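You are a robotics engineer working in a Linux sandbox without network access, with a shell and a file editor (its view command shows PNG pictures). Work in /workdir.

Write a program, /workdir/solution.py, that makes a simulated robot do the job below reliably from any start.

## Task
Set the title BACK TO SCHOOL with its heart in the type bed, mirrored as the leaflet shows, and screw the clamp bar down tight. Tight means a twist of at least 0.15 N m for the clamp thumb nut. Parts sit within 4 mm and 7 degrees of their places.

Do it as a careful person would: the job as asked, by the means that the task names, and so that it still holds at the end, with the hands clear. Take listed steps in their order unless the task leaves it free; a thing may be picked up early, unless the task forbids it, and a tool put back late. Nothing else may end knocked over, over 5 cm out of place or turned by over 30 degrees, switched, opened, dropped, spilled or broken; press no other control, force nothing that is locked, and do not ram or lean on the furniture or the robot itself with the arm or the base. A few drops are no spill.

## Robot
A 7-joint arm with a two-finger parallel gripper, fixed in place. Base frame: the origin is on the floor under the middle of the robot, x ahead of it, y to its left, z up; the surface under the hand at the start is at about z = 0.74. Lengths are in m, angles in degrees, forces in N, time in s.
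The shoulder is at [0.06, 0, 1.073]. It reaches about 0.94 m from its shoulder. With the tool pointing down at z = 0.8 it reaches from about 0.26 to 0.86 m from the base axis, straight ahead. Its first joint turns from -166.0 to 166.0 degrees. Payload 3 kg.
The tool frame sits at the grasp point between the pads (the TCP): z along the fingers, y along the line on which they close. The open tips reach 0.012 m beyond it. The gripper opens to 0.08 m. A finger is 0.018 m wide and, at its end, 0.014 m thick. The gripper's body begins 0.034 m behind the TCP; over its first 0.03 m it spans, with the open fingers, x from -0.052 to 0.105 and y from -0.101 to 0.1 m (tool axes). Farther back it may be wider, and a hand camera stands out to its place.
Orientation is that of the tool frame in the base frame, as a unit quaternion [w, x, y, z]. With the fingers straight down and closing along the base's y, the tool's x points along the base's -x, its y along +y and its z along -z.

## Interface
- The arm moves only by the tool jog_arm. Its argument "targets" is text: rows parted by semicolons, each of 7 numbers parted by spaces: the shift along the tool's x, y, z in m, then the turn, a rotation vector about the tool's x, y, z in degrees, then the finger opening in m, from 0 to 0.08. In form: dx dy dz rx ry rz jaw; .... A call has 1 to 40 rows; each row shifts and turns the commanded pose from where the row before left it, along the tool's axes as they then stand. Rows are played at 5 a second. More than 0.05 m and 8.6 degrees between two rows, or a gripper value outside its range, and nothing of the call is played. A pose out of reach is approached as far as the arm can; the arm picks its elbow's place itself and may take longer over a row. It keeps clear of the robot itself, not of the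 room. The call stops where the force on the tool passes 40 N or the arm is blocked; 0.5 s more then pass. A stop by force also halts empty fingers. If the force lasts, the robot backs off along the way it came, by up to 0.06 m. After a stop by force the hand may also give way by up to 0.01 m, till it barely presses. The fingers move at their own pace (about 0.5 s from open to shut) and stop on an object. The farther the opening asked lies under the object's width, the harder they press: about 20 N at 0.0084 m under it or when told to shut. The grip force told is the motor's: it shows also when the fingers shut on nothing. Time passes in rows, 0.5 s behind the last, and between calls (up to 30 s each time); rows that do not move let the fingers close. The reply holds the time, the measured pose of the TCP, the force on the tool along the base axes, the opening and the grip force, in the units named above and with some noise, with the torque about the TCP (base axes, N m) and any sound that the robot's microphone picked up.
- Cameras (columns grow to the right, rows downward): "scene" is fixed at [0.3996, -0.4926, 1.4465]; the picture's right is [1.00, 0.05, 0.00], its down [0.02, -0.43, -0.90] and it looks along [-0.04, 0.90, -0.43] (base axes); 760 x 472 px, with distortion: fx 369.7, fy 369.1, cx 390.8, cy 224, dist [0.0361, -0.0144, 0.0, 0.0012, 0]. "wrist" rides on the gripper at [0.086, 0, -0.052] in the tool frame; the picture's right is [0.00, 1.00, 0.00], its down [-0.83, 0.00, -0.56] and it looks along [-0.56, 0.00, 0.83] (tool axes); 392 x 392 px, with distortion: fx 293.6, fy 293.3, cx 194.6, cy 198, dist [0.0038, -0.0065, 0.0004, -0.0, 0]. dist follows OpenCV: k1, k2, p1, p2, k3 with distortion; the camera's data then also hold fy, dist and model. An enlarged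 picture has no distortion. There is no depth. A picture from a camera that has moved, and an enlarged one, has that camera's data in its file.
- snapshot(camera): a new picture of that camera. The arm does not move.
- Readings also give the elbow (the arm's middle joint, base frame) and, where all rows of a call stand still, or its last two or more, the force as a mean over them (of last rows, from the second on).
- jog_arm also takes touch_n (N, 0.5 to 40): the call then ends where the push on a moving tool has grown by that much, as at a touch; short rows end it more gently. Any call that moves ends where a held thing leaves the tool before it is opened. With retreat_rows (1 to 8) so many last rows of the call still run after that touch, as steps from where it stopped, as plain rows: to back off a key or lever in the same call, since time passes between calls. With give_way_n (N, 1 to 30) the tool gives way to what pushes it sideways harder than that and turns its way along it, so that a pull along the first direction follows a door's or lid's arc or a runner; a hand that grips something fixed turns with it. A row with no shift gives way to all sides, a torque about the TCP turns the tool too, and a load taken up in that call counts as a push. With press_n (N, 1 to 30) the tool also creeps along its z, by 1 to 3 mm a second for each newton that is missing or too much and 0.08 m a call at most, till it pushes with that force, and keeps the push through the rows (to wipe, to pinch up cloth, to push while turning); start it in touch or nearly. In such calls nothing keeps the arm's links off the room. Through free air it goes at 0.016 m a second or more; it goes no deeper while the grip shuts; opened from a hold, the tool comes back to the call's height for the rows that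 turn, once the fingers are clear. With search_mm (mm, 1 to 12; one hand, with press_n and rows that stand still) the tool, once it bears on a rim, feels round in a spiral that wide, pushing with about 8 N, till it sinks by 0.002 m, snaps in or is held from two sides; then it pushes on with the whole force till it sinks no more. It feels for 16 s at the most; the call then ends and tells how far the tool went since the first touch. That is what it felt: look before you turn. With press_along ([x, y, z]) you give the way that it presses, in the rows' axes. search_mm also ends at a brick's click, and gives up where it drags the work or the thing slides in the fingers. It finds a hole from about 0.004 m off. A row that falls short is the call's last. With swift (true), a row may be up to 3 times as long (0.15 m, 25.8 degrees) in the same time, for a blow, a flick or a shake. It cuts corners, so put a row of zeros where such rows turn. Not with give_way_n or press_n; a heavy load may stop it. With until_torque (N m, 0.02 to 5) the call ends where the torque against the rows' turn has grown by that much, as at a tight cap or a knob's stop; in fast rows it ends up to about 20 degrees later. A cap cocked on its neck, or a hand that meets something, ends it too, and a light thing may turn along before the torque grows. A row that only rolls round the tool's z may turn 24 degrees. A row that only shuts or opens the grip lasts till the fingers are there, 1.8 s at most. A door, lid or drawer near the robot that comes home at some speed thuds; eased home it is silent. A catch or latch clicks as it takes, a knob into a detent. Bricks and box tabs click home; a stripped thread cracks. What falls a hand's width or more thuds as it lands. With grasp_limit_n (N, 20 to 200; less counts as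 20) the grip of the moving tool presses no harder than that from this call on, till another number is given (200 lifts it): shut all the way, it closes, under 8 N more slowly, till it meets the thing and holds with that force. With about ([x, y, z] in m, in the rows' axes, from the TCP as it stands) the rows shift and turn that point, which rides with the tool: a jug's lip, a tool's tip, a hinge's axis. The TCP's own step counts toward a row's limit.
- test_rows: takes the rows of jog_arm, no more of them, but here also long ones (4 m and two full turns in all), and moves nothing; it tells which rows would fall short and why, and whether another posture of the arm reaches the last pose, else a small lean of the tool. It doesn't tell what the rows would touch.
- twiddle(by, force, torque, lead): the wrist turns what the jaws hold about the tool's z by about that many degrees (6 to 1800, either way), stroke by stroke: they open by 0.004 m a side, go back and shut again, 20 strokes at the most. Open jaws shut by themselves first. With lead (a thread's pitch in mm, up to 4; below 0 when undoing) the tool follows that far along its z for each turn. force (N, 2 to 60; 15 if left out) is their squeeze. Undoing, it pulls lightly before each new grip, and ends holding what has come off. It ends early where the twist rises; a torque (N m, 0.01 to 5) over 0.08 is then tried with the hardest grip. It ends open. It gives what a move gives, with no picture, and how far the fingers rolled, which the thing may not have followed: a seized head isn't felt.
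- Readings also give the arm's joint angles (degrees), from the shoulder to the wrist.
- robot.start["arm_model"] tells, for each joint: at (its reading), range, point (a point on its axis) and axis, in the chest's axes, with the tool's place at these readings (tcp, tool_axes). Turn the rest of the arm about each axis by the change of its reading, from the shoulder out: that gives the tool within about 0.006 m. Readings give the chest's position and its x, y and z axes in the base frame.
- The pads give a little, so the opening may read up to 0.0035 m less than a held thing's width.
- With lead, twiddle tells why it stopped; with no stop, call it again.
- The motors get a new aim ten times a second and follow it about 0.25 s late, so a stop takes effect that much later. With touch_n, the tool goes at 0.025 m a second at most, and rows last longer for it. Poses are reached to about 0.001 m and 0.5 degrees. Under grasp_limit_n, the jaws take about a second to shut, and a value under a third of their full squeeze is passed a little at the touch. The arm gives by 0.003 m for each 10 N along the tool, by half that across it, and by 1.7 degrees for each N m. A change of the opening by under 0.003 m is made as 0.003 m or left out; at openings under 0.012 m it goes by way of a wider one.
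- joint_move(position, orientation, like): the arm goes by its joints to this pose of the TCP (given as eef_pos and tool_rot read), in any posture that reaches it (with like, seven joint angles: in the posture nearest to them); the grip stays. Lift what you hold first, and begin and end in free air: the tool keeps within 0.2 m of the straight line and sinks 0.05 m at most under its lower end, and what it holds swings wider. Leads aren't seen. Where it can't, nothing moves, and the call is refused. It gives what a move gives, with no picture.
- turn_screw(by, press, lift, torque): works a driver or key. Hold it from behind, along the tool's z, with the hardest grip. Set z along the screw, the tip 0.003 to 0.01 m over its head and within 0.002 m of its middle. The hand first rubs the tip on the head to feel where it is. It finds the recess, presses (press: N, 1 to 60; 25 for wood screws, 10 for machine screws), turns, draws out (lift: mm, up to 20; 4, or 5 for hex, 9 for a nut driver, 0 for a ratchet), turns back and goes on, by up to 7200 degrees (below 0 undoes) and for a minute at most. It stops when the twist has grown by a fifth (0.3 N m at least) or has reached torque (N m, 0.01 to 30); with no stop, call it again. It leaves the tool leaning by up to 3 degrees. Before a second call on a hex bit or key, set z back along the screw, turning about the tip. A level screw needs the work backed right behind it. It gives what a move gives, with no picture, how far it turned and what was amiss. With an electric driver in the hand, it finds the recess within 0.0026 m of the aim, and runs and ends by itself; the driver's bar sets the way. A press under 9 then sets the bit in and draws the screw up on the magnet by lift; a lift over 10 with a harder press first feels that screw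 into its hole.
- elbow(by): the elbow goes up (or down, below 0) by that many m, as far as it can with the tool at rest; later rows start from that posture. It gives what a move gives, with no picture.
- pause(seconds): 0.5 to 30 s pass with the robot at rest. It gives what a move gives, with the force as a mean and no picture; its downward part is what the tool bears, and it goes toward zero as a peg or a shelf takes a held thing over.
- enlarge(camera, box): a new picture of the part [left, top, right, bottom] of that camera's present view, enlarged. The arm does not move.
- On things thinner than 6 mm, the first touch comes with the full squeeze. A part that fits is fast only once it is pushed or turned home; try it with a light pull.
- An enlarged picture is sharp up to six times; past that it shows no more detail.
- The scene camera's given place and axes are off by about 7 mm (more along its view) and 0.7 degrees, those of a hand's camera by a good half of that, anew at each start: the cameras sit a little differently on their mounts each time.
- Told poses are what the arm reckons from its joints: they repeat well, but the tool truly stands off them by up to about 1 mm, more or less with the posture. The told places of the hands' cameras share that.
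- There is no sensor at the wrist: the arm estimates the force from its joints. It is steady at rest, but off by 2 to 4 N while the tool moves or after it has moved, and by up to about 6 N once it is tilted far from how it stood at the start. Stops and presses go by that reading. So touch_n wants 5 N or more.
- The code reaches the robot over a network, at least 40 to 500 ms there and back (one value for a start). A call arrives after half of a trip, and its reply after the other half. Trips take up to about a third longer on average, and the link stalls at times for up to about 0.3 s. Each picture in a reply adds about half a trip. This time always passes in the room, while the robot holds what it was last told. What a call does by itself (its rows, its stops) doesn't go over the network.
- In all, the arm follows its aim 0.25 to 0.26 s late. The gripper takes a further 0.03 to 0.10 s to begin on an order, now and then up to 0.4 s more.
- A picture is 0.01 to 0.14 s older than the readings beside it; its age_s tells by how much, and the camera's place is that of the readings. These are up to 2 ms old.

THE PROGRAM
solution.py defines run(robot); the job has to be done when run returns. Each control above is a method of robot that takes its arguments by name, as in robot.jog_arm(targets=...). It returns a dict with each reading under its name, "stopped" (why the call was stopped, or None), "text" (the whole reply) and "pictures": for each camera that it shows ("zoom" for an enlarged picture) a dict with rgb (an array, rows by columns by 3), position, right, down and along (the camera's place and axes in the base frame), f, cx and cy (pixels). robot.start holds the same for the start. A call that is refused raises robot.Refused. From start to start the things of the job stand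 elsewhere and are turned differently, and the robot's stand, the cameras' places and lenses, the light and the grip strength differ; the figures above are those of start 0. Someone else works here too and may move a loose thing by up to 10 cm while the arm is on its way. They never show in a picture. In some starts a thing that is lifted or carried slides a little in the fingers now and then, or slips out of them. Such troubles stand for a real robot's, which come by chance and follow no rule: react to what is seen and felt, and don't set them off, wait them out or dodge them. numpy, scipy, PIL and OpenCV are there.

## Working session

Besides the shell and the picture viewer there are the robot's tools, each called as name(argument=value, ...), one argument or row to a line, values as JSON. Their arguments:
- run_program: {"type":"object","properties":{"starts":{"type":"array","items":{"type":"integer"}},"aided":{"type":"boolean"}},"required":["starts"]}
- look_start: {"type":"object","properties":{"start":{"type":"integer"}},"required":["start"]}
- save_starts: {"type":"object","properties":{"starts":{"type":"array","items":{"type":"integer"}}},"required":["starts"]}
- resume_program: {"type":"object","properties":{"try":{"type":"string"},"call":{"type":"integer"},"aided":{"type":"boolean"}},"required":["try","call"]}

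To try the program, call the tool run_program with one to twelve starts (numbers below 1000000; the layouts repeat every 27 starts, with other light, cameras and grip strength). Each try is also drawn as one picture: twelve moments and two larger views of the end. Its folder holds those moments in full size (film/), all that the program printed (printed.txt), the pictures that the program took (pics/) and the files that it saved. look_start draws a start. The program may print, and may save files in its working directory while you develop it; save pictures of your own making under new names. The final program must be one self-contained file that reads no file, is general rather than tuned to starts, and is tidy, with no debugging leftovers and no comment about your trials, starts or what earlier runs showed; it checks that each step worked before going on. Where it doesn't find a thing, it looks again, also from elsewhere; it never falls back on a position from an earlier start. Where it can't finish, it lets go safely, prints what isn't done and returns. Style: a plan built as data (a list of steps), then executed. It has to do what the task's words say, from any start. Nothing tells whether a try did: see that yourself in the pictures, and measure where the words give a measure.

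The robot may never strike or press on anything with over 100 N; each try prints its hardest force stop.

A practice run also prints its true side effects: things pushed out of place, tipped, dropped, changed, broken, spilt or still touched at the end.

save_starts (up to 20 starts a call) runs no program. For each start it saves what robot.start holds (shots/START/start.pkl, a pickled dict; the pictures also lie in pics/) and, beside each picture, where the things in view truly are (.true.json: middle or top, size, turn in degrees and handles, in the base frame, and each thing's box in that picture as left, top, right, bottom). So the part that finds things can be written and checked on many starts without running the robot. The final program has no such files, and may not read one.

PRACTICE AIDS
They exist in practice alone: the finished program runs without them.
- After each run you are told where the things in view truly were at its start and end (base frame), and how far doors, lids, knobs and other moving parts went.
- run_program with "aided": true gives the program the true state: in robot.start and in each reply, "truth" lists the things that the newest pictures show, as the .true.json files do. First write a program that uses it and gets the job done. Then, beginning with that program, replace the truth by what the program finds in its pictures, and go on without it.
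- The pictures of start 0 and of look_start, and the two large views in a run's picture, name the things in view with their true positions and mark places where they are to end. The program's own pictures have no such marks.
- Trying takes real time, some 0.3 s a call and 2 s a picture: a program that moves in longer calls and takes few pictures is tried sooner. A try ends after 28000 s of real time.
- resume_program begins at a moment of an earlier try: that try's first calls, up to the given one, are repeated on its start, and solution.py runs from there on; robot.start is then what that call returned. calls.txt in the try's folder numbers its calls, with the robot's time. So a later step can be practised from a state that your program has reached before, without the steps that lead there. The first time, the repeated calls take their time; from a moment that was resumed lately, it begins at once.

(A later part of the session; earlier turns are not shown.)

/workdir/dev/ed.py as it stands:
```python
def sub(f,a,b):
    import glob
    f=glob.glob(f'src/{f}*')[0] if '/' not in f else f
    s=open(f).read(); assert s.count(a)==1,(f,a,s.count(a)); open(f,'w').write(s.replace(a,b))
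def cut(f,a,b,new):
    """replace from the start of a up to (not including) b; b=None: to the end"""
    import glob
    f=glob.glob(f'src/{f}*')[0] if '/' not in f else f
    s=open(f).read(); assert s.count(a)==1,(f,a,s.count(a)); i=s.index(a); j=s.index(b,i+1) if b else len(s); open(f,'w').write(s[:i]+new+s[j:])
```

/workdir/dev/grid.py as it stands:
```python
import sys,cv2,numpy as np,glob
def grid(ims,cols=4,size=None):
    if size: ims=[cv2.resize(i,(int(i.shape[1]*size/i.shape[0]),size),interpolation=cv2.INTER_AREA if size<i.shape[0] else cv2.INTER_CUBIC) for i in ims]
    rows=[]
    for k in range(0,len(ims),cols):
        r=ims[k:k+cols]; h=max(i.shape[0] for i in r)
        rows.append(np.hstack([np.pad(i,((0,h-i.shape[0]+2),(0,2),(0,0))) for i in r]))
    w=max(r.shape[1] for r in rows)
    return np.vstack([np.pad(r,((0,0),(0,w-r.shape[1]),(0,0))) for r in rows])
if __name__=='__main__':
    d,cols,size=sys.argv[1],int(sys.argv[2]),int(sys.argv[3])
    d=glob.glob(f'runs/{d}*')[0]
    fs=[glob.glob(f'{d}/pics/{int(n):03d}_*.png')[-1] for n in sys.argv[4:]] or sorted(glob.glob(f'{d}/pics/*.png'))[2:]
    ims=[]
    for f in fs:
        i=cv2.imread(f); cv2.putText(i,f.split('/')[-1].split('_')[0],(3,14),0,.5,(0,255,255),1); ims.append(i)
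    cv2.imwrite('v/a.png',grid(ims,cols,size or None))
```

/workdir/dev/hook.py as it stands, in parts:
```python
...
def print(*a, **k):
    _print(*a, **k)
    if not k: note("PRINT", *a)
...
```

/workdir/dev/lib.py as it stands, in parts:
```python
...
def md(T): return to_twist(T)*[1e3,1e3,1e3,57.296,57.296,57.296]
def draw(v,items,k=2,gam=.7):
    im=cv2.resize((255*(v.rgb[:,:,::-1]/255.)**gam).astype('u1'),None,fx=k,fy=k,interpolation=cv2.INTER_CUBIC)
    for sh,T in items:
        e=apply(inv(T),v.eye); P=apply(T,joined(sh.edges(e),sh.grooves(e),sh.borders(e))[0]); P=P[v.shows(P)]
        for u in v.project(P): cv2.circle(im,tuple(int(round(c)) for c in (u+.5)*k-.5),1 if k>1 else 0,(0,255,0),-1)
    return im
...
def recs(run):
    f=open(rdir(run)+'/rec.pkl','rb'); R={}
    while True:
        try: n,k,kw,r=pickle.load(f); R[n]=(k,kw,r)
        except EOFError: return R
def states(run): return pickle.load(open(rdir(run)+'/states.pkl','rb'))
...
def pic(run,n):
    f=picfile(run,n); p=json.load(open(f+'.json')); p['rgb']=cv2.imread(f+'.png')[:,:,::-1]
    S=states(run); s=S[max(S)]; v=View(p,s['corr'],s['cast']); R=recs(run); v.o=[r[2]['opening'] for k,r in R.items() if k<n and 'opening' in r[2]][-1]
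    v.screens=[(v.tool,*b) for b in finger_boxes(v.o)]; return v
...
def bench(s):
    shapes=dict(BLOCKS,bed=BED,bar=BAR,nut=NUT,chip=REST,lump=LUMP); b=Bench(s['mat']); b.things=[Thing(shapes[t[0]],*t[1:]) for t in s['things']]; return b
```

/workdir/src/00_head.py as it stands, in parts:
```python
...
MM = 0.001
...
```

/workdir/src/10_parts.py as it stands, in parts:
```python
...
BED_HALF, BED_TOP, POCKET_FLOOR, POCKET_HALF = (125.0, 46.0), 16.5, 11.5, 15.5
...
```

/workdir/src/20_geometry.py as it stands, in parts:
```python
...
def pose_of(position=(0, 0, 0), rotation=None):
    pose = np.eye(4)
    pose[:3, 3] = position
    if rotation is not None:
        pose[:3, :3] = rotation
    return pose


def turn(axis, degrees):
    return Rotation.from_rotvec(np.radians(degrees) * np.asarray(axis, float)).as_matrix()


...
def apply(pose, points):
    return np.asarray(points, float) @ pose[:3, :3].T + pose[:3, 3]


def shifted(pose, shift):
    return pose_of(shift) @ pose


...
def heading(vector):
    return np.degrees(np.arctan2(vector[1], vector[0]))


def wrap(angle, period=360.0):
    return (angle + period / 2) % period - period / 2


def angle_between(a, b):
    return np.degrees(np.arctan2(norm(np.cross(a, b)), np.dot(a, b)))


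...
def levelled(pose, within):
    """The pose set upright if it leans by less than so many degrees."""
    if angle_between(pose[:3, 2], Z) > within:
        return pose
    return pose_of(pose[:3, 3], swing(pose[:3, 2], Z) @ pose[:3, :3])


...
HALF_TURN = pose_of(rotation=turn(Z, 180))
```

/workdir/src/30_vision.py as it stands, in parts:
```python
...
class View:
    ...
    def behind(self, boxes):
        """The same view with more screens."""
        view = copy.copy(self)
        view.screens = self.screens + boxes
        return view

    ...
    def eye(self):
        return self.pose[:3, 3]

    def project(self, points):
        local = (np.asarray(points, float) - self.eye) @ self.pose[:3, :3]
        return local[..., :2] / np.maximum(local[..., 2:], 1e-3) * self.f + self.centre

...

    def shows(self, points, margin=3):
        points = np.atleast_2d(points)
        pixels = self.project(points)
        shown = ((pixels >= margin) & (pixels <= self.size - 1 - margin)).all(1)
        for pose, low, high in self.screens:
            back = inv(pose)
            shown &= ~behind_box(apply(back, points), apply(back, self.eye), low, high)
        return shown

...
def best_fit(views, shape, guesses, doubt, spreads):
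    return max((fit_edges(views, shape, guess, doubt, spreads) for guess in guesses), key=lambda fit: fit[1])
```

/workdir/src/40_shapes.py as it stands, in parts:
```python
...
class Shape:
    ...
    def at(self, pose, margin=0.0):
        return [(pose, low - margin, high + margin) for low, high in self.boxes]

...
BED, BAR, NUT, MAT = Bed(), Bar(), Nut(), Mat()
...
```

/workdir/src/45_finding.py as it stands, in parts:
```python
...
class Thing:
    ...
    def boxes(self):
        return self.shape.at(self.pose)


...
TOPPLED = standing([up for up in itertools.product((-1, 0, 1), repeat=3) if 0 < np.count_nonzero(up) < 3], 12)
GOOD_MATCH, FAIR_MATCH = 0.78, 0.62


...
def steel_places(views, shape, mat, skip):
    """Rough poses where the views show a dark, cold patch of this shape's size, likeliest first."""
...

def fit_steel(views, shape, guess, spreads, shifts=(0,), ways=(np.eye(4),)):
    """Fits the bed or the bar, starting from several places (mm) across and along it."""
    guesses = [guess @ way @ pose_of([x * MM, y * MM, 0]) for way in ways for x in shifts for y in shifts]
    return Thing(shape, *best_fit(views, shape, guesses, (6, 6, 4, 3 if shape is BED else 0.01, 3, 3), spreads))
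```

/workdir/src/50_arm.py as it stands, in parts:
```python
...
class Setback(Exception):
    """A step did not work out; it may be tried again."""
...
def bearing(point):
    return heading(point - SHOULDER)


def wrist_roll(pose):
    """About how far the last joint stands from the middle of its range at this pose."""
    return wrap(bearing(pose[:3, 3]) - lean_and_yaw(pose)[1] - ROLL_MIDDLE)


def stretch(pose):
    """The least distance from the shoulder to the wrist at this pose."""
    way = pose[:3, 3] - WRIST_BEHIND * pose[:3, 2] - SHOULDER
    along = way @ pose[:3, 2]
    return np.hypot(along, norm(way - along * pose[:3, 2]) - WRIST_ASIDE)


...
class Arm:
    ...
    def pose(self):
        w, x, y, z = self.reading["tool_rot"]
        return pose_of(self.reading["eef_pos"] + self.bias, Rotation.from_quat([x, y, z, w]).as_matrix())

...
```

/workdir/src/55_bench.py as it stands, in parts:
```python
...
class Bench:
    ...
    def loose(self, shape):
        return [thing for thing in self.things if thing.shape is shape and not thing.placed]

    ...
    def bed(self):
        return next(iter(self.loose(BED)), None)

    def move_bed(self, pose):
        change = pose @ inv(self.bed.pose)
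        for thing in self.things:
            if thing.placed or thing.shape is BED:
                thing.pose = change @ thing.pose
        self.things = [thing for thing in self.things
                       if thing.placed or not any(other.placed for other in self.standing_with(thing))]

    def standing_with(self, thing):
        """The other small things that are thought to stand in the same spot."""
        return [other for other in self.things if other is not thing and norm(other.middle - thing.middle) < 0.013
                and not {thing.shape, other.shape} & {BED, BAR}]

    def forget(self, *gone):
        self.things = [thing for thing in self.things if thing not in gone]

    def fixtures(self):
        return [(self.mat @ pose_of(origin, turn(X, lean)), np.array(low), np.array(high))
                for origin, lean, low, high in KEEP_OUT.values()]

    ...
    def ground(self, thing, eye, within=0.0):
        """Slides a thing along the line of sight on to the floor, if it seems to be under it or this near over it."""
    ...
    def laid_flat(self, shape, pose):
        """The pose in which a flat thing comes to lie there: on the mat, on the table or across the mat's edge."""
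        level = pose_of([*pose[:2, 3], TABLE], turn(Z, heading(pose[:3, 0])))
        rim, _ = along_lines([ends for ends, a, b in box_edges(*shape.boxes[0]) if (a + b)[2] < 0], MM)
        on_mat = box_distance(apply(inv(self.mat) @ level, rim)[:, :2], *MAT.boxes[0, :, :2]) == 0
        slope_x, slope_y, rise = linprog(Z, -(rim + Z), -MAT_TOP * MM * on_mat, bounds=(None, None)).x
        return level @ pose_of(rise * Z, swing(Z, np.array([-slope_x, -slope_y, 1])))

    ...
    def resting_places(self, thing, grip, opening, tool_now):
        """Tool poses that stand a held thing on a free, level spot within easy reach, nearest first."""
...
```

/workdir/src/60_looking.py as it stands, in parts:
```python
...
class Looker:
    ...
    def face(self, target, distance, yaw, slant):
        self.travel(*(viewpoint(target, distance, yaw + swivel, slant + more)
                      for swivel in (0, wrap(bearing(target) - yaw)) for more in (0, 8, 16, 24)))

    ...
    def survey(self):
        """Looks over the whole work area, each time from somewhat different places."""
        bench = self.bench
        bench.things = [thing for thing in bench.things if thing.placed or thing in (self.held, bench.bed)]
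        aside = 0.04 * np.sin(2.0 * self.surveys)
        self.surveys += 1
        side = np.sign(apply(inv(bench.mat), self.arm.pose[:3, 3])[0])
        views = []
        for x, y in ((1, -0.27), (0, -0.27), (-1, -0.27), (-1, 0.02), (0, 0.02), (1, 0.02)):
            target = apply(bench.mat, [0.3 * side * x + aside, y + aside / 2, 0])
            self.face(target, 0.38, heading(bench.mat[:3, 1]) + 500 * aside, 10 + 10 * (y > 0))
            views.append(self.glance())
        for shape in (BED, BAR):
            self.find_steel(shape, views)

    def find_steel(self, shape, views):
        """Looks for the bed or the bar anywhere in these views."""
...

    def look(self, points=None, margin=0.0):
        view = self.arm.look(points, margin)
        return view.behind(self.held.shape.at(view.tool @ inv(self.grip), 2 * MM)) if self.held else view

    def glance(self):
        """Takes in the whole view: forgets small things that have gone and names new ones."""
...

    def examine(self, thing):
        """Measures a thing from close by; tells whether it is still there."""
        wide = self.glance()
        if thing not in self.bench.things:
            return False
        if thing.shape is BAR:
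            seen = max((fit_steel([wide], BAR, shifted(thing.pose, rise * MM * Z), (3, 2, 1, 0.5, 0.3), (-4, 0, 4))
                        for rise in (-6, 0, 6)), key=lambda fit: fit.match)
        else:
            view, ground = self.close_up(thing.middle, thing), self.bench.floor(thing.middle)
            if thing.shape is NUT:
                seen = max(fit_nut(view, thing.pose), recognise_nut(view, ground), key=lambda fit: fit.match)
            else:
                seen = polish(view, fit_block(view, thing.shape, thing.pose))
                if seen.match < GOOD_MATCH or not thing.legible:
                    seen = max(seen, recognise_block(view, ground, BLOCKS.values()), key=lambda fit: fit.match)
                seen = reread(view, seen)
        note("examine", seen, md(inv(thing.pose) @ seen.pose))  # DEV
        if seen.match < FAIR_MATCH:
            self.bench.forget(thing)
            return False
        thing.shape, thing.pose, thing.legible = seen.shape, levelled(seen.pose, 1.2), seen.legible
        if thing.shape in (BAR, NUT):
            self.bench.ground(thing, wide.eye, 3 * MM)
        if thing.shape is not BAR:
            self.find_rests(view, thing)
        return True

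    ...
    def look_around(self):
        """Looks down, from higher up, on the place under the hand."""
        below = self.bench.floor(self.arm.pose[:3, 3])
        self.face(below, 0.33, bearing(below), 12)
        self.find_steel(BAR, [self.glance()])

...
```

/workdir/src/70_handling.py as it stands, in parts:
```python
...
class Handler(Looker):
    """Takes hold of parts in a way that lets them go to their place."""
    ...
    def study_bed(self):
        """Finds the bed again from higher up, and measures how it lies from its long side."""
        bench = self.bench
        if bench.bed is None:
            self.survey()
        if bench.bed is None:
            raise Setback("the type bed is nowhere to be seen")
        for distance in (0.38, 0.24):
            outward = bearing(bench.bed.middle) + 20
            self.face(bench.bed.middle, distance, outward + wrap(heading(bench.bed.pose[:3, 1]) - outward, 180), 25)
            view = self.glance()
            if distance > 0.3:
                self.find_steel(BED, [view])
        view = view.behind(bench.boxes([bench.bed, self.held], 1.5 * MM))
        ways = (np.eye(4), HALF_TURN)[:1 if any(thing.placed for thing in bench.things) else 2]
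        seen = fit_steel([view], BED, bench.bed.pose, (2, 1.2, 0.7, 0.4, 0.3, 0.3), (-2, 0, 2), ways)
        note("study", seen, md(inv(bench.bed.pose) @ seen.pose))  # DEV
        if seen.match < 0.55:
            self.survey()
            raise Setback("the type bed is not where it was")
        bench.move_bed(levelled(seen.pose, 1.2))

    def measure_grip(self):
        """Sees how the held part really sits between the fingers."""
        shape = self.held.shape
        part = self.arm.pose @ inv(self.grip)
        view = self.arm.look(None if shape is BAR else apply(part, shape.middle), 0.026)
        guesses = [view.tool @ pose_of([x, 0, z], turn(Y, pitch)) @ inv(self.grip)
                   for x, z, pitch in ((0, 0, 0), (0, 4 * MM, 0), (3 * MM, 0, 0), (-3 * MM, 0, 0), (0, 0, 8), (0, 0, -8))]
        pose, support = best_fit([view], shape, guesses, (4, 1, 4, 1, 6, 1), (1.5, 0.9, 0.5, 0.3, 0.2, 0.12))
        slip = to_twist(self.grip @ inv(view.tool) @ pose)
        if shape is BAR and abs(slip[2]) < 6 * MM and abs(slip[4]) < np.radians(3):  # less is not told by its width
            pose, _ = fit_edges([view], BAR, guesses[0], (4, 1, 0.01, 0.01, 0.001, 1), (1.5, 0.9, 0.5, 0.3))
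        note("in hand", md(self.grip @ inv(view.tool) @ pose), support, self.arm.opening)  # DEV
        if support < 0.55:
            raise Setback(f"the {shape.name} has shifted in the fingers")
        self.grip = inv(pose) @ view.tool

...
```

```bash
cd /workdir && cat > dev/n.sh <<'E'
#!/bin/bash
# n.sh RUN from to
awk -v a=$2 -v b=$3 '{n=substr($1,2)+0} n>=a && n<=b' runs/$1/notes.txt | sed -e 's/stopped in row \([0-9]*\): the force on the tool changed.*got/touch r\1/' | cut -c1-170
E
chmod +x dev/n.sh; echo 130; dev/n.sh 024_start130 372 392; echo 134; dev/n.sh 024_start134 385 412; echo 115; dev/n.sh 024_start115 322 392
```

```text
130
#373 shut 0.0233 0.024 21.2 [-0.32  0.02  0.17 -0.25 -0.31  0.1 ]
#377 bed [-0.35  0.08  0.19  0.04  0.01 -0.03] 0.8299
#378 in hand [-0.21 -0.03 -0.56 -0.09 -0.05 -0.12] 0.7018 0.0233
#379 settle 0 [-0.05 -1.38 -0.57  0.09 -0.08 -0.34] 6.662
#380 settle 1 [-0.05 -1.08  0.13  0.1  -0.08  0.15] 5.175
#381 settle 2 [-0.05 -0.98  0.03  0.1  -0.08  0.15] 4.723
#382 settle 3 [-0.06 -0.08  0.13  0.1  -0.08  0.15] 0.6298
#383 lower 0.7 [ 0.14 -0.29  1.37 -0.1  -0.08 -0.15] [2.1, 1.2, 1.1]
#384 slide [-0.11 -0.21  1.55 -0.1  -0.08 -0.15] [0.4, 3.1, 0.1]
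#385 stopped: stopped in row 2: the force on the tool passed its limit at 40 N (the readings are from after the stop); the commanded pose is now the measured one
#388 placed O [ 0.01  0.09  0.3   0.04 -2.16  0.49] 0.8658
#388 ===== 16 set L in the short pocket robot 615s real 933s
#389 grasp True [-2.8 -0.  20. ] [ 0.  0. -1.] 0.036 0.6785
#392 examine L@[ 810.4 -104.7  758. ] yaw -115.3 tilt 1.2 m 0.87 [ 0.74 -0.25  0.48  0.63 -1.04  0.51]
134
#385 placed O [-0.21  0.55  0.11  0.8   1.03  0.3 ] 0.8582
#385 placed O [ 0.04 -0.08  0.13  0.93  0.47  0.48] 0.8662
#385 placed L [-1.15  0.49  0.12  0.78  0.38 -0.79] 0.8659
#385 ===== 18 lay the clamp bar on robot 579s real 878s
#386 grasp False [ 0.    0.37 13.49] [ 0.    0.05 -1.  ] 0.02861 0.7147
#388 examine bar@[669.5 531.1 758. ] yaw 133.7 tilt 2.4 m 0.88 [ 0.15 -3.15  3.66  0.   -2.38  0.39]
#389 grasp False [ 1.21  0.52 11.43] [ 0.    0.1  -0.99] 0.02927 0.708
#391 stopped: touch r9
#392 PRINT lay the clamp bar on: the fingers met something on their way in
#393 grasp False [ 1.21  0.52 11.43] [ 0.    0.1  -0.99] 0.02927 0.708
#395 examine bar@[650.8 544.6 760.7] yaw 135.4 tilt 2.7 m 0.62 [22.66  4.26  2.29 -0.    5.05  1.77]
#398 steel bar [0.82, 0.82, 0.59, 0.59, 0.53, 0.52] bar@[731.6 490.8 751.8] yaw 134.3 tilt 0.4 m 0.82
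#399 grasp False [ 0.68  1.83 17.37] [-0.17  0.16 -0.97] 0.03269 0.7143
#401 examine bar@[729.2 491.9 757.2] yaw 134.7 tilt 1.6 m 0.87 [ 2.63  0.91  4.75 -0.   -1.59  0.39]
#402 grasp False [ 2.39  1.52 14.05] [-0.17  0.16 -0.97] 0.03274 0.7137
#404 stopped: touch r9
#405 shut 0.0154 0.016 39.6 [ 0.37 -0.4  -1.55  0.02  0.05 -0.29]
#407 set down [656.89 425.3  761.61] [-0.19  0.   -0.98]
#409 stopped: touch r12
#409 down [-0.55 -0.53 -2.24 -0.2   0.38 -0.3 ] touch r12 [-0.6, -1.3, 0.0]
115
#322 shut 0.0231 0.024 32.1 [-0.28  0.53  0.16  0.14  0.05  0.09]
#326 bed [ 0.32  0.12  0.12 -0.    0.02 -0.04] 0.8619
#327 in hand [ 0.3  -0.07 -0.63 -0.    0.03 -0.05] 0.6846 0.0231
#328 settle 0 [ 0.1   0.58  0.54  0.19 -0.04  0.06] 2.35
#329 settle 1 [ 0.17  0.65  0.14  0.19 -0.04  0.06] 2.674
#330 settle 2 [ 0.04  0.22 -0.26  0.19 -0.04  0.06] 0.74
#331 stopped: touch r5
#331 lower 0.7 [ 0.13 -0.13  4.46 -0.19 -0.04 -0.06] [0.0, -0.7, 2.0]
#333 in hand [-0.    0.05  0.04  0.14 -0.06  0.21] 0.679 0.0231
#334 settle 0 [-0.34 -0.01  0.18 -0.39  0.33 -0.11] 0.7038
#335 stopped: touch r6
#335 lower 0.7 [ 0.16 -0.22  4.11  0.39  0.33  0.11] [0.7, -1.6, 1.9]
#337 in hand [ 0.03 -0.02  0.03 -0.02 -0.11  0.  ] 0.6687 0.0231
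#338 settle 0 [ 0.47  0.53  0.36  0.07 -0.21 -0.16] 2.424
#339 settle 1 [-0.03  0.31  0.16  0.07 -0.21 -0.16] 1.44
#340 settle 2 [ 0.12  0.31  0.06  0.07 -0.21  0.36] 1.541
#341 settle 3 [-0.31  0.03  0.06  0.07 -0.21  0.36] 0.3171
#342 stopped: touch r6
#342 lower 0.7 [ 0.46  0.08  4.04 -0.07 -0.21  0.16] [-1.0, -2.1, 3.6]
#344 in hand [ 0.12  0.07 -0.11  0.18  0.08  0.08] 0.6924 0.0231
#345 settle 0 [ 0.03 -0.1   0.46  0.28  0.2   0.28] 1.178
#346 settle 1 [ 0.03 -0.11 -0.04  0.28  0.2   0.28] 1.178
#347 settle 2 [ 0.39 -0.04 -0.54 -0.1  -0.13 -0.23] 0.2802
#348 lower 0.7 [-0.1   0.08  0.34  0.1  -0.13  0.23] [-1.2, -2.4, 1.4]
#349 slide [ 0.27 -0.47  0.35  0.1  -0.13  0.23] [-2.5, -2.1, 1.2]
#353 placed O [-0.69 -0.24  0.24  0.51 -1.42  0.16] 0.8391
#353 ===== 15 set O in the short pocket robot 598s real 895s
#354 grasp True [-1.3  0.  20. ] [ 0.  0. -1.] 0.036 0.6821
#357 examine O@[751.2 328.7 757.8] yaw 150.0 tilt 1.0 m 0.89 [-1.43 -1.13 -1.85 -0.43  0.86 -0.  ]
#358 grasp True [-1.3  0.  20. ] [-0.  0. -1.] 0.036 0.6841
#361 shut 0.0231 0.024 32.5 [ 0.35 -0.13  0.56  0.06  0.22 -0.01]
#365 bed [ 0.22  0.55 -0.99  0.04 -0.   -0.06] 0.7928
#366 in hand [ 0.45  0.02 -0.93  0.2  -0.91  0.3 ] 0.6541 0.0231
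#367 settle 0 [ 0.    0.63  0.03 -0.09 -0.23  0.06] 3.06
#368 settle 1 [-0.07  0.7  -0.07 -0.09 -0.23  0.06] 3.379
#369 settle 2 [ 0.07  0.14  0.03 -0.09 -0.23  0.06] 0.8123
#370 stopped: touch r7
#370 lower 0.7 [ 0.2  -0.1   4.68  0.13 -0.34 -0.06] [-3.0, -4.7, -0.8]
#372 in hand [-0.08 -0.01  0.01 -0.02  0.17 -0.44] 0.6594 0.0231
#373 settle 0 [-0.05 -0.68 -0.07 -0.12 -0.16 -0.01] 2.909
#374 settle 1 [-0.12 -0.61 -0.17 -0.12 -0.16 -0.01] 2.59
#375 settle 2 [-0.13 -0.33 -0.07  0.12  0.11 -0.01] 1.688
#376 settle 3 [-0.12 -0.33 -0.27  0.16  0.22 -0.01] 1.758
#377 settle 4 [-0.05 -0.12 -0.37  0.16  0.22 -0.01] 0.791
#378 stopped: touch r6
#378 lower 0.7 [-0.16 -0.21  5.37  0.12 -0.16  0.01] [-1.4, -2.1, 2.4]
#380 in hand [-0.03  0.    0.03  0.   -0.07  0.07] 0.6664 0.0231
#381 settle 0 [-0.16  0.62  0.3   0.16  0.14 -0.08] 2.648
#382 settle 1 [ 0.06  0.55  0.01  0.16  0.14 -0.08] 2.335
#383 settle 2 [ 0.2   0.56  0.01  0.16  0.14 -0.08] 2.34
#384 settle 3 [-0.2  -0.3  -0.4  -0.12 -0.24 -0.08] 1.197
#385 settle 4 [ 0.91  0.14  0.13 -0.12 -0.24 -0.08] 0.8865
#386 stopped: touch r5
#386 lower 0.7 [ 0.16  0.17  5.9   0.12 -0.24  0.08] [-1.0, -3.0, 1.5]
#388 in hand [ 0.01 -0.01  0.03 -0.03 -0.08 -0.07] 0.6292 0.0231
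#389 settle 0 [-0.25  0.12 -0.33 -0.05  0.41 -0.01] 0.6232
#390 lower 0.7 [ 0.2  -0.51  0.91  0.05  0.41  0.  ] [-1.4, -1.6, 3.3]
#391 slide [-0.02 -0.55  1.02  0.05  0.41  0.  ] [-3.5, 1.6, 3.3]
```

```bash
cd /workdir && cat > /tmp/a.py <<'E'
from lib import *
R=recs('024_start130')
for n in range(383,388):
    k,kw,r=R[n]; print(n,k,kw['targets'][-150:],{a:r.get(a) for a in ('clock','eef_pos','ft_force','ft_torque','opening','grip_force')}); 
print(R[385][2]['text'][:900])
S=states('024_start130'); b=bench(S[16])
w,x,y,z=R[384][2]['tool_rot']; T=pose_of(R[384][2]['eef_pos']+S[16]['bias'],Rotation.from_quat([x,y,z,w]).as_matrix()); print(md(inv(b.bed.pose)@T))
for t in b.things:
    if t.placed: print(t.shape.name,md(inv(b.bed.pose)@t.pose))
cv2.imwrite('v/a.png',np.hstack([draw(pic('024_start130',c),[],2) for c in (378,388)]))
E
PYTHONPATH=dev python3 /tmp/a.py; grep -i "hardest" -r runs/024_start*/*.txt | head -12 | cut -c1-200
```

```text
Traceback (most recent call last):
  File "/tmp/a.py", line 1, in <module>
    from lib import *
  File "/workdir/dev/lib.py", line 3, in <module>
    from grid import grid
  File "/workdir/dev/grid.py", line 1, in <module>
    import sys,cv2,numpy as np,glob
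ModuleNotFoundError: No module named 'cv2'
```

View /workdir/v/a.png

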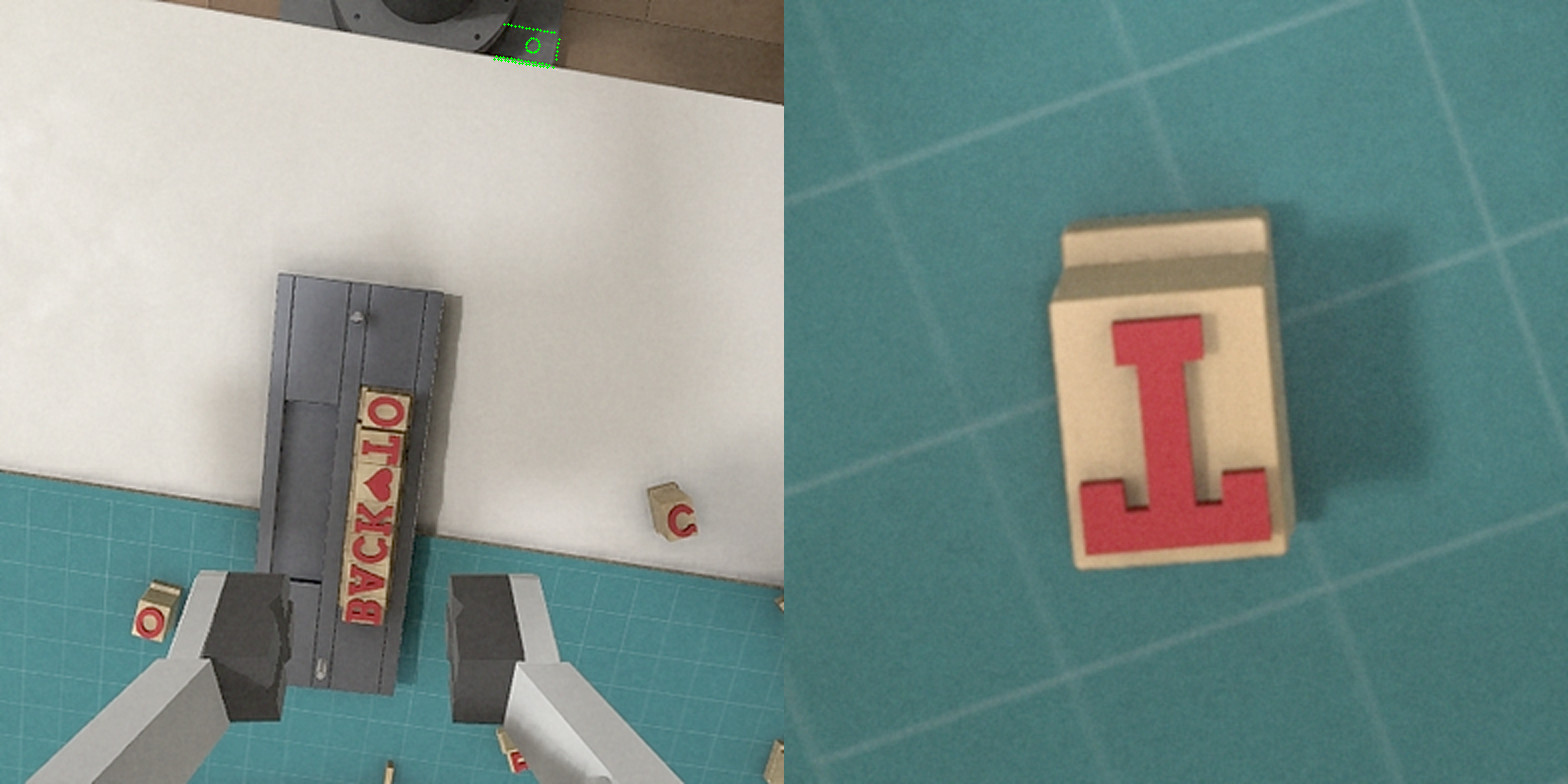

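```bash
cd /workdir && cp /tmp/a.py dev/a.py && python3 dev/a.py
```

```text
383 jog_arm 2 -0.008711 0.000000; 0.000009 0.000003 0.001126 -0.005657 0.004412 -0.008711 0.000000; 0.000000 0.000000 0.000000 0.000000 0.000000 0.000000 0.000000 {'clock': 610.0, 'eef_pos': [0.6049, -0.0712, 0.7797], 'ft_force': [2.1, 1.2, 1.1], 'ft_torque': [-0.12, 0.19, -0.16], 'opening': 0.0233, 'grip_force': 21.1}
384 jog_arm 0 0.000000 0.000000; -0.000831 -0.000002 0.000004 0.000000 0.000000 0.000000 0.000000; 0.000000 -0.000000 0.000000 0.000000 0.000000 0.000000 0.000000 {'clock': 611.8, 'eef_pos': [0.605, -0.0741, 0.7799], 'ft_force': [0.4, 3.1, 0.1], 'ft_torque': [-0.14, -0.07, -0.07], 'opening': 0.0233, 'grip_force': 21.4}
385 jog_arm 00 0.000000 0.027700; 0.000000 -0.000000 0.000000 0.000000 0.000000 0.000000 0.027700; 0.000000 -0.000000 0.000000 0.000000 0.000000 0.000000 0.027700 {'clock': 612.6, 'eef_pos': [0.6044, -0.0743, 0.7793], 'ft_force': [0.9, 0.6, -0.6], 'ft_torque': [-0.12, 0.0, 0.06], 'opening': 0.0313, 'grip_force': 0.0}
386 jog_arm 00000 0.027700; 0.000000 -0.000000 -0.004000 0.000000 -0.000000 -0.000000 0.027700; 0.000000 -0.000000 -0.004000 0.000000 -0.000000 -0.000000 0.027700 {'clock': 614.2, 'eef_pos': [0.6044, -0.0744, 0.8003], 'ft_force': [2.6, 1.9, -2.4], 'ft_torque': [-0.29, 0.14, -0.04], 'opening': 0.0273, 'grip_force': 0.0}
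387 jog_arm .000000 0.027700; 0.000000 -0.000000 0.000000 0.000000 -0.000000 -0.000000 0.027700; 0.000000 -0.000000 0.000000 0.000000 -0.000000 -0.000000 0.027700 {'clock': 615.4, 'eef_pos': [0.6046, -0.0743, 0.8342], 'ft_force': [1.3, 1.3, -0.9], 'ft_torque': [-0.27, 0.09, -0.16], 'opening': 0.0273, 'grip_force': 0.2}
clock: 612.6
eef_pos: [0.6044, -0.0743, 0.7793]
tool_rot: [0.003, 0.704, 0.71, -0.005]
ft_force: [0.9, 0.6, -0.6]
mean force: [-1.02, 2.93, 1.79]
ft_torque: [-0.12, 0.0, 0.06]
opening: 0.0313
grip_force: 0.0
joint angles: [3.8, 30.9, -10.3, 125.5, 11.2, 24.5, 74.2]
elbow: [0.292, 0.001, 1.3019]
joints allow a turn about the tool's z of: [80.0, -330.0]
chest position: [-0.0001, 0.0, 1.0729]
chest axes: [[1.0, 0.0, 0.0], [0.0, 1.0, 0.0], [0.0, 0.0, 1.0]]
stops so far: 1, the hardest at 40 N
stopped in row 2: the force on the tool passed its limit at 40 N (the readings are from after the stop); the commanded pose is now the measured one
[-27.29 -20.63  33.73   0.05 179.67  -0.01]
K [ 4.06 21.15 11.6   0.49 -0.64 -0.47]
O [ -8.16 -21.16  11.76   0.06  -1.39  -0.09]
O [-56.1   21.38  11.64   0.32  -0.97   0.13]
C [ 30.72 -21.3   11.68  -0.11  -1.2   -0.58]
heart [-16.3   20.99  11.71   0.65  -1.67   0.66]
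H [ 11.88 -21.3   11.58   0.23  -0.64  -0.01]
A [41.3  21.13 11.7   0.55 -1.25  0.05]
T [-36.8   20.93  11.65   0.58   1.05  -0.35]
O [-26.49 -20.91  11.8    0.04  -2.16   0.49]
S [ 47.26 -21.08  11.92  -0.11  -2.68  -0.6 ]
C [22.5  21.51 11.72  0.62 -1.78 -0.04]
B [59.19 20.96 11.59  0.71 -0.77  0.12]
```

```bash
cd /workdir && cat > dev/a.py <<'E'
from lib import *
for d in sorted(glob.glob('runs/024*')):
    run=d[5:]; R=recs(run); S=states(run); b=bench(S[4]); out=[]; op=[]
    for l in open(d+'/notes.txt'):
        if ' slide ' in l:
            n=int(l.split()[0][1:])+1; k,kw,r=R[n]
            f=(np.array(r['mean force'])-r['ft_force'])@b.bed.pose[:3,:3]
            out.append('%5.1f'%f[1]); op.append('%4.1f'%(1000*(r['opening']-float(kw['targets'].split()[-1]))))
    print(run[-3:],*out,'|',*op)
R=recs('021_start17')
for run in ('021_start0','021_start17','021_start24'):
    for n,(k,kw,r) in recs(run).items():
        if 'limit' in str(r.get('stopped')): print(run,n,kw['targets'].split()[-1],r['opening'],r['stopped'][:60])
E
python3 dev/a.py
```

```text
109   0.2   0.2   0.0   0.0   0.1   0.1   0.1  -0.1  -0.1  -0.2   0.2 | -0.4 -0.2 -0.2 -0.4 -0.2 -0.2 -0.2 -0.2 -0.2 -0.2 -0.2
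111  -0.0  -0.1   0.1  -0.1   0.2   0.1  -0.1  -0.5  -0.1   0.2  -0.1 | -0.3 -0.3 -0.3 -0.3 -0.3 -0.3 -0.3 -0.3 -0.3 -0.3 -0.3
113   0.4   0.0  -0.1   0.0  -0.1  -0.2  -0.0  -0.2   0.0   0.1   0.2 | -0.3 -0.3 -0.3 -0.3 -0.3 -0.3 -0.3 -0.3 -0.4 -0.3 -0.3
115  -0.1   0.1  -0.0   0.0   0.1   0.1  -0.1   0.0  -0.1  -0.0  -0.0 | -0.5 -0.3 -0.5 -0.3 -0.4 -0.4 -0.4 -0.5 -0.4 -0.3 -0.3
116   0.4   0.2   0.0   0.2  -0.1   0.1  -0.1  -0.5  -0.1  -0.0  -0.3 |  0.5 -0.5 -0.5 -0.5 -0.5 -0.5 -0.5 -0.5 -0.5 -0.5 -0.5
117  -0.1   0.0  -0.1   0.1  -0.2  -0.1  -0.6  -0.3   0.0  -0.4  -0.3 | -0.4 -0.4  0.5 -0.4 -0.4 -0.4 -0.4 -0.4  0.5 -0.4 -0.4
119  -0.1  -0.0  -0.2   0.2   0.2  -0.0  -0.1  -0.0  -0.1  -0.2  -0.2 | -0.4 -0.4 -0.4 -0.4 -0.4 -0.4 -0.4 -0.4 -0.4 -0.3 -0.4
126  -0.1   0.1  -0.1   0.0  -0.1  -0.3  -0.5  -0.0 | -0.3 -0.3 -0.4 -0.3 -0.4 -0.3 -0.3 -0.3
128  -0.1   0.0   0.1  -0.0   0.2   0.2  -0.1  -0.6  -0.2  -0.3  -0.4 | -0.4 -0.4 -0.4 -0.4 -0.4 -0.4 -0.4 -0.4 -0.4 -0.4 -0.4
129  -0.2  -0.4  -0.2   0.0  -0.1  -0.2  -0.4   0.1  -0.2   0.0  -0.0 | -0.4 -0.2 -0.2 -0.2 -0.4 -0.2 -0.4 -0.4 -0.4 -0.4 -0.4
130  -0.0   0.0   0.4   0.1   0.2  -0.2  -0.4   0.0  -0.3  -0.2  -1.9 | -0.4 -0.4 -0.4 -0.4 -0.4 -0.4 -0.4 -0.4 -0.4 -0.4  3.6
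134   0.0   0.0  -0.0  -0.1  -0.0  -0.1   0.3   0.2  -0.2  -0.2  -0.0 | -0.2 -0.2 -0.2 -0.2 -0.2 -0.2 -0.2 -0.2 -0.2 -0.2 -0.2
021_start17 500 0.021400 0.0216 stopped in row 2: the force on the tool passed its limit at 
021_start17 519 0.000000 0.0 stopped in row 3: the force on the tool passed its limit at 
```

```bash
cd /workdir; cat > dev/a.py <<'E'
from lib import *
run='024_start119'; R=recs(run); S=states(run); b=bench(S[18])
def tool(n):
    w,x,y,z=R[n][2]['tool_rot']; return pose_of(R[n][2]['eef_pos']+S[18]['bias'],Rotation.from_quat([x,y,z,w]).as_matrix())
bar=b.loose(BAR)[0]
for t in b.things:
    if not t.placed: print(t.shape.name,apply(inv(b.mat),t.middle)*1000)
P=pose_of(np.array([742.1,499.5,755.8])*MM,turn(Z,-30.3)@turn(Y,3.6))
for P in (P,bar.pose):
    grip=inv(P)@tool(434); print(md(grip),wrist_roll(tool(435)))
    t0=time.time(); pl=list(b.resting_places(bar,grip,.0275,tool(435))); print(len(pl),time.time()-t0)
    for p in pl[:14]: print(md(inv(b.mat)@p@inv(grip)),stretch(p))
E
python3 dev/a.py
```

```text
E [-328.58 -104.03   18.23]
N [-329.72  -38.49   17.5 ]
thing [-106.06 -435.85    4.25]
thing [-149.76 -444.51    4.25]
thing [ 277.51 -437.46    4.25]
nut [-24.2   33.53  11.5 ]
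nut [28.83 44.66 11.5 ]
bed [ 20.55 -67.12  20.57]
bar [126.34 120.22  12.5 ]
[   1.18   -1.78   10.69 -163.93    3.54  -49.31] -65.65690468273894
0 3.7876410484313965
[  -1.48   -2.56   20.4  -165.41    3.46  -44.1 ] -65.65690468273894
1274 3.7683277130126953
[199.91 -10.08   6.15  -1.02   0.45 -48.08] 0.6980140573817731
[239.91 -10.08   6.15  -1.02   0.45 -48.08] 0.7047567953751674
[240.12 -10.04   6.15  -0.94  -0.68  71.91] 0.5935366594567834
[239.91 -30.08   6.15  -1.02   0.45 -48.08] 0.6854029706991499
[259.91 -30.08   6.15  -1.02   0.45 -48.08] 0.6896332471505184
[-139.92    9.91    6.15   -1.03   -0.4    41.91] 0.6018570946758812
[ 120.03 -210.12    0.15   -1.08   -0.11   11.91] 0.40390445848546197
[ 140.03 -210.12    0.15   -1.08   -0.11   11.91] 0.4065738756498727
[ 100.03 -210.12    0.15   -1.08   -0.11   11.91] 0.4020560327298187
[ 280.03 -170.12    0.15   -1.08   -0.11   11.91] 0.48036828786921837
[ 160.03 -210.12    0.15   -1.08   -0.11   11.91] 0.41004455294891934
[  80.03 -210.12    0.15   -1.08   -0.11   11.91] 0.4010443926314484
[ 180.03 -210.12    0.15   -1.08   -0.11   11.91] 0.4142934244099154
[  60.03 -210.12    0.15   -1.08   -0.11   11.91] 0.4008808758102807
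```

```bash
cd /workdir && cat > /tmp/e.py <<'E'
exec(open('dev/ed.py').read())
s=open('src/45_finding.py').read(); i=s.index('def fit_steel(')
open('src/45_finding.py','w').write(s[:i]+'''def fit_steel(views, shape, guess, spreads):
    """Fits the bar, or slides the bed as it lies, starting from several places across and along it."""
    guesses = [guess @ pose_of(spreads[0] * MM * np.array([x, y, 0])) for x in (-1, 0, 1) for y in (-1, 0, 1)]
    doubt = (6, 6, 4, 0.01, 3, 3) if shape is BAR else (6, 6, 0.01, 0.001, 0.001, 3)
    pose, support = best_fit(views, shape, guesses, doubt, spreads)
    spine = apply(pose, np.linspace(*shape.boxes[0], 20))
    in_view = np.any([view.frames(spine) for view in views], axis=0).mean()
    return Thing(shape, pose, support * (in_view > 0.6))


''')
sub('30','''    def shows(self, points, margin=3):
        points = np.atleast_2d(points)
        pixels = self.project(points)
        shown = ((pixels >= margin) & (pixels <= self.size - 1 - margin)).all(1)
''','''    def frames(self, points):
        pixels = self.project(points)
        return ((pixels >= 3) & (pixels < self.size - 3)).all(1)

    def shows(self, points):
        points = np.atleast_2d(points)
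        shown = self.frames(points)
''')
sub('55','''    def standing_with(self, thing):''','''    def bed_load(self, pose):
        """The boxes of what has been put in the bed, were the bed to stand at this pose."""
        return [box for thing in self.things if thing.placed
                for box in thing.shape.at(pose @ inv(self.bed.pose) @ thing.pose, 1.5 * MM)]

    def standing_with(self, thing):''')
cut('60','''        for shape in (BED, BAR):
            self.find_steel(shape, views)''','''    def look(self, points=None''','''        self.find_bed(views)
        self.find_bar(views)

    def find_bed(self, views):
        """Looks for the bed where it was and anywhere else in these views."""
        bench, bed = self.bench, self.bench.bed
        guesses = [bench.laid_flat(BED, guess @ way) for guess in steel_places(views, BED, bench.mat, bench.fixtures())
                   for way in (np.eye(4), HALF_TURN)] + [thing.pose for thing in bench.loose(BED)]
        if any(thing.placed for thing in bench.things):
            guesses = [guess for guess in guesses if guess[:3, 0] @ bed.pose[:3, 0] > 0]
        fits = [fit_steel([view.behind(bench.bed_load(guess)) for view in views], BED, guess, ROUGH_FIT)
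                for guess in guesses]
        best = max(fits, key=lambda fit: fit.match, default=None)
        note("steel", [round(f.match, 2) for f in fits], best)  # DEV
        if best and best.match > 0.45 and not bed:
            bench.things.append(best)
        elif best and best.match > 0.45 and np.abs(best.corners - bed.corners).max() > 5 * MM:
            bench.move_bed(best.pose)

    def find_bar(self, views):
        """Looks for the bar anywhere in these views, unless it is known where it is."""
        bench = self.bench
        if any(thing.shape is BAR for thing in bench.things):
            return
        skip = bench.fixtures() + [box for bed in bench.loose(BED) for box in BED.at(bed.pose, 3 * MM)]
        fits = [fit_steel(views, BAR, guess, ROUGH_FIT) for guess in steel_places(views, BAR, bench.mat, skip)]
        best = max(fits, key=lambda fit: fit.match, default=None)
        note("steel", [round(f.match, 2) for f in fits], best)  # DEV
        if best and best.match > FAIR_MATCH:
            bench.things.append(bench.ground(best, best.middle + Z))

    def side_view(self, thing, distance):
        """Looks at the whole of the bed or the bar from its long side."""
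        outward = bearing(thing.middle) + 20
        self.face(thing.middle, distance, outward + wrap(heading(thing.pose[:3, 1]) - outward, 180), 25)
        return self.glance()

''')
sub('60','self.find_steel(BAR, [self.glance()])','self.find_bar([self.glance()])')
sub('60','''    def examine(self, thing):
        """Measures a thing from close by; tells whether it is still there."""''','''    def examine(self, thing, side_views):
        """Measures a thing from close by, and the bar in side views as well; tells whether it is still there."""''')
sub('60','''            seen = max((fit_steel([wide], BAR, shifted(thing.pose, rise * MM * Z), (3, 2, 1, 0.5, 0.3), (-4, 0, 4))
                        for rise in (-6, 0, 6)), key=lambda fit: fit.match)''','''            views = [view.behind(self.bench.boxes([thing, self.bench.bed])) for view in side_views + [wide]]
            seen = max((fit_steel(views, BAR, shifted(thing.pose, rise * MM * Z), ROUGH_FIT + FINE_FIT)
                        for rise in (-6, 0, 6)), key=lambda fit: fit.match)''')
sub('45','GOOD_MATCH, FAIR_MATCH = 0.78, 0.62','GOOD_MATCH, FAIR_MATCH = 0.78, 0.62\nROUGH_FIT, FINE_FIT = (4, 2.5, 1.5, 1), (0.7, 0.5, 0.4, 0.3, 0.3)')
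cut('70','''        for distance in (0.38, 0.24):''','''    def measure_grip''','''        self.find_bed([self.side_view(bench.bed, 0.38)])
        view = self.side_view(bench.bed, 0.24).behind(bench.boxes([bench.bed, self.held], 1.5 * MM))
        ways = (np.eye(4), HALF_TURN)[:1 if any(thing.placed for thing in bench.things) else 2]
        rough = [fit_steel([view], BED, bench.bed.pose @ way, ROUGH_FIT[1:]).pose for way in ways]
        pose, support = best_fit([view], BED, rough, (3, 3, 1.5, 0.7, 0.7, 1), FINE_FIT)
        note("study", md(inv(bench.bed.pose) @ pose), md(inv(bench.laid_flat(BED, pose)) @ pose), support)  # DEV
        if support < 0.55:
            self.survey()
            raise Setback("the type bed is not where it was")
        flat = angle_between(bench.laid_flat(BED, pose)[:3, 2], Z) < 0.1
        bench.move_bed(levelled(pose, 0.9 * flat))

''')
E
python3 /tmp/e.py; cat > dev/t23.py <<'E'
from lib import *
for d in sorted(glob.glob('runs/024*')):
    run=d[5:]; S=states(run); R=recs(run); ref=bench(S[4]).bed.pose; step=0
    wide=[n for n,r in R.items() if r[0]=='enlarge' and r[1]['box'][2]-r[1]['box'][0]==392]
    for l in open(d+'/notes.txt'):
        if '=====' in l: step=int(l.split()[2]); seen=0
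        if ' study ' in l and not seen:
            seen=1; n=int(l.split()[0][1:]); far,near=[pic(run,c) for c in [w for w in wide if w<=n][-2:]]
            h=Handler.__new__(Handler); h.bench=b=bench(S[step]); h.held=None
            if step==18:
                b.forget(*b.loose(BAR)); b.things.append(Thing(BAR,b.bed.pose@pose_of(BED_TOP*MM*Z),placed=True))
            if step==3: b.move_bed(b.laid_flat(BED,b.bed.pose))
            if 'moved' in sys.argv: b.move_bed(b.bed.pose@pose_of([.03,.04,0],turn(Z,10)))
            it=iter((far,near)); h.side_view=lambda *a: next(it); out=[]
            def note(*a): out.append(a)
            try: h.study_bed()
            except Exception as e: print('EXC',repr(e)[:50])
            print(run[-3:],step,md(inv(ref)@b.bed.pose),out[-1][2][2:5],'%.2f'%out[-1][3],out[0][1])
E
python3 dev/t23.py
```

```text
Traceback (most recent call last):
  File "/workdir/dev/t23.py", line 18, in <module>
    print(run[-3:],step,md(inv(ref)@b.bed.pose),out[-1][2][2:5],'%.2f'%out[-1][3],out[0][1])
                                                ~~~^^^^
IndexError: list index out of range
```

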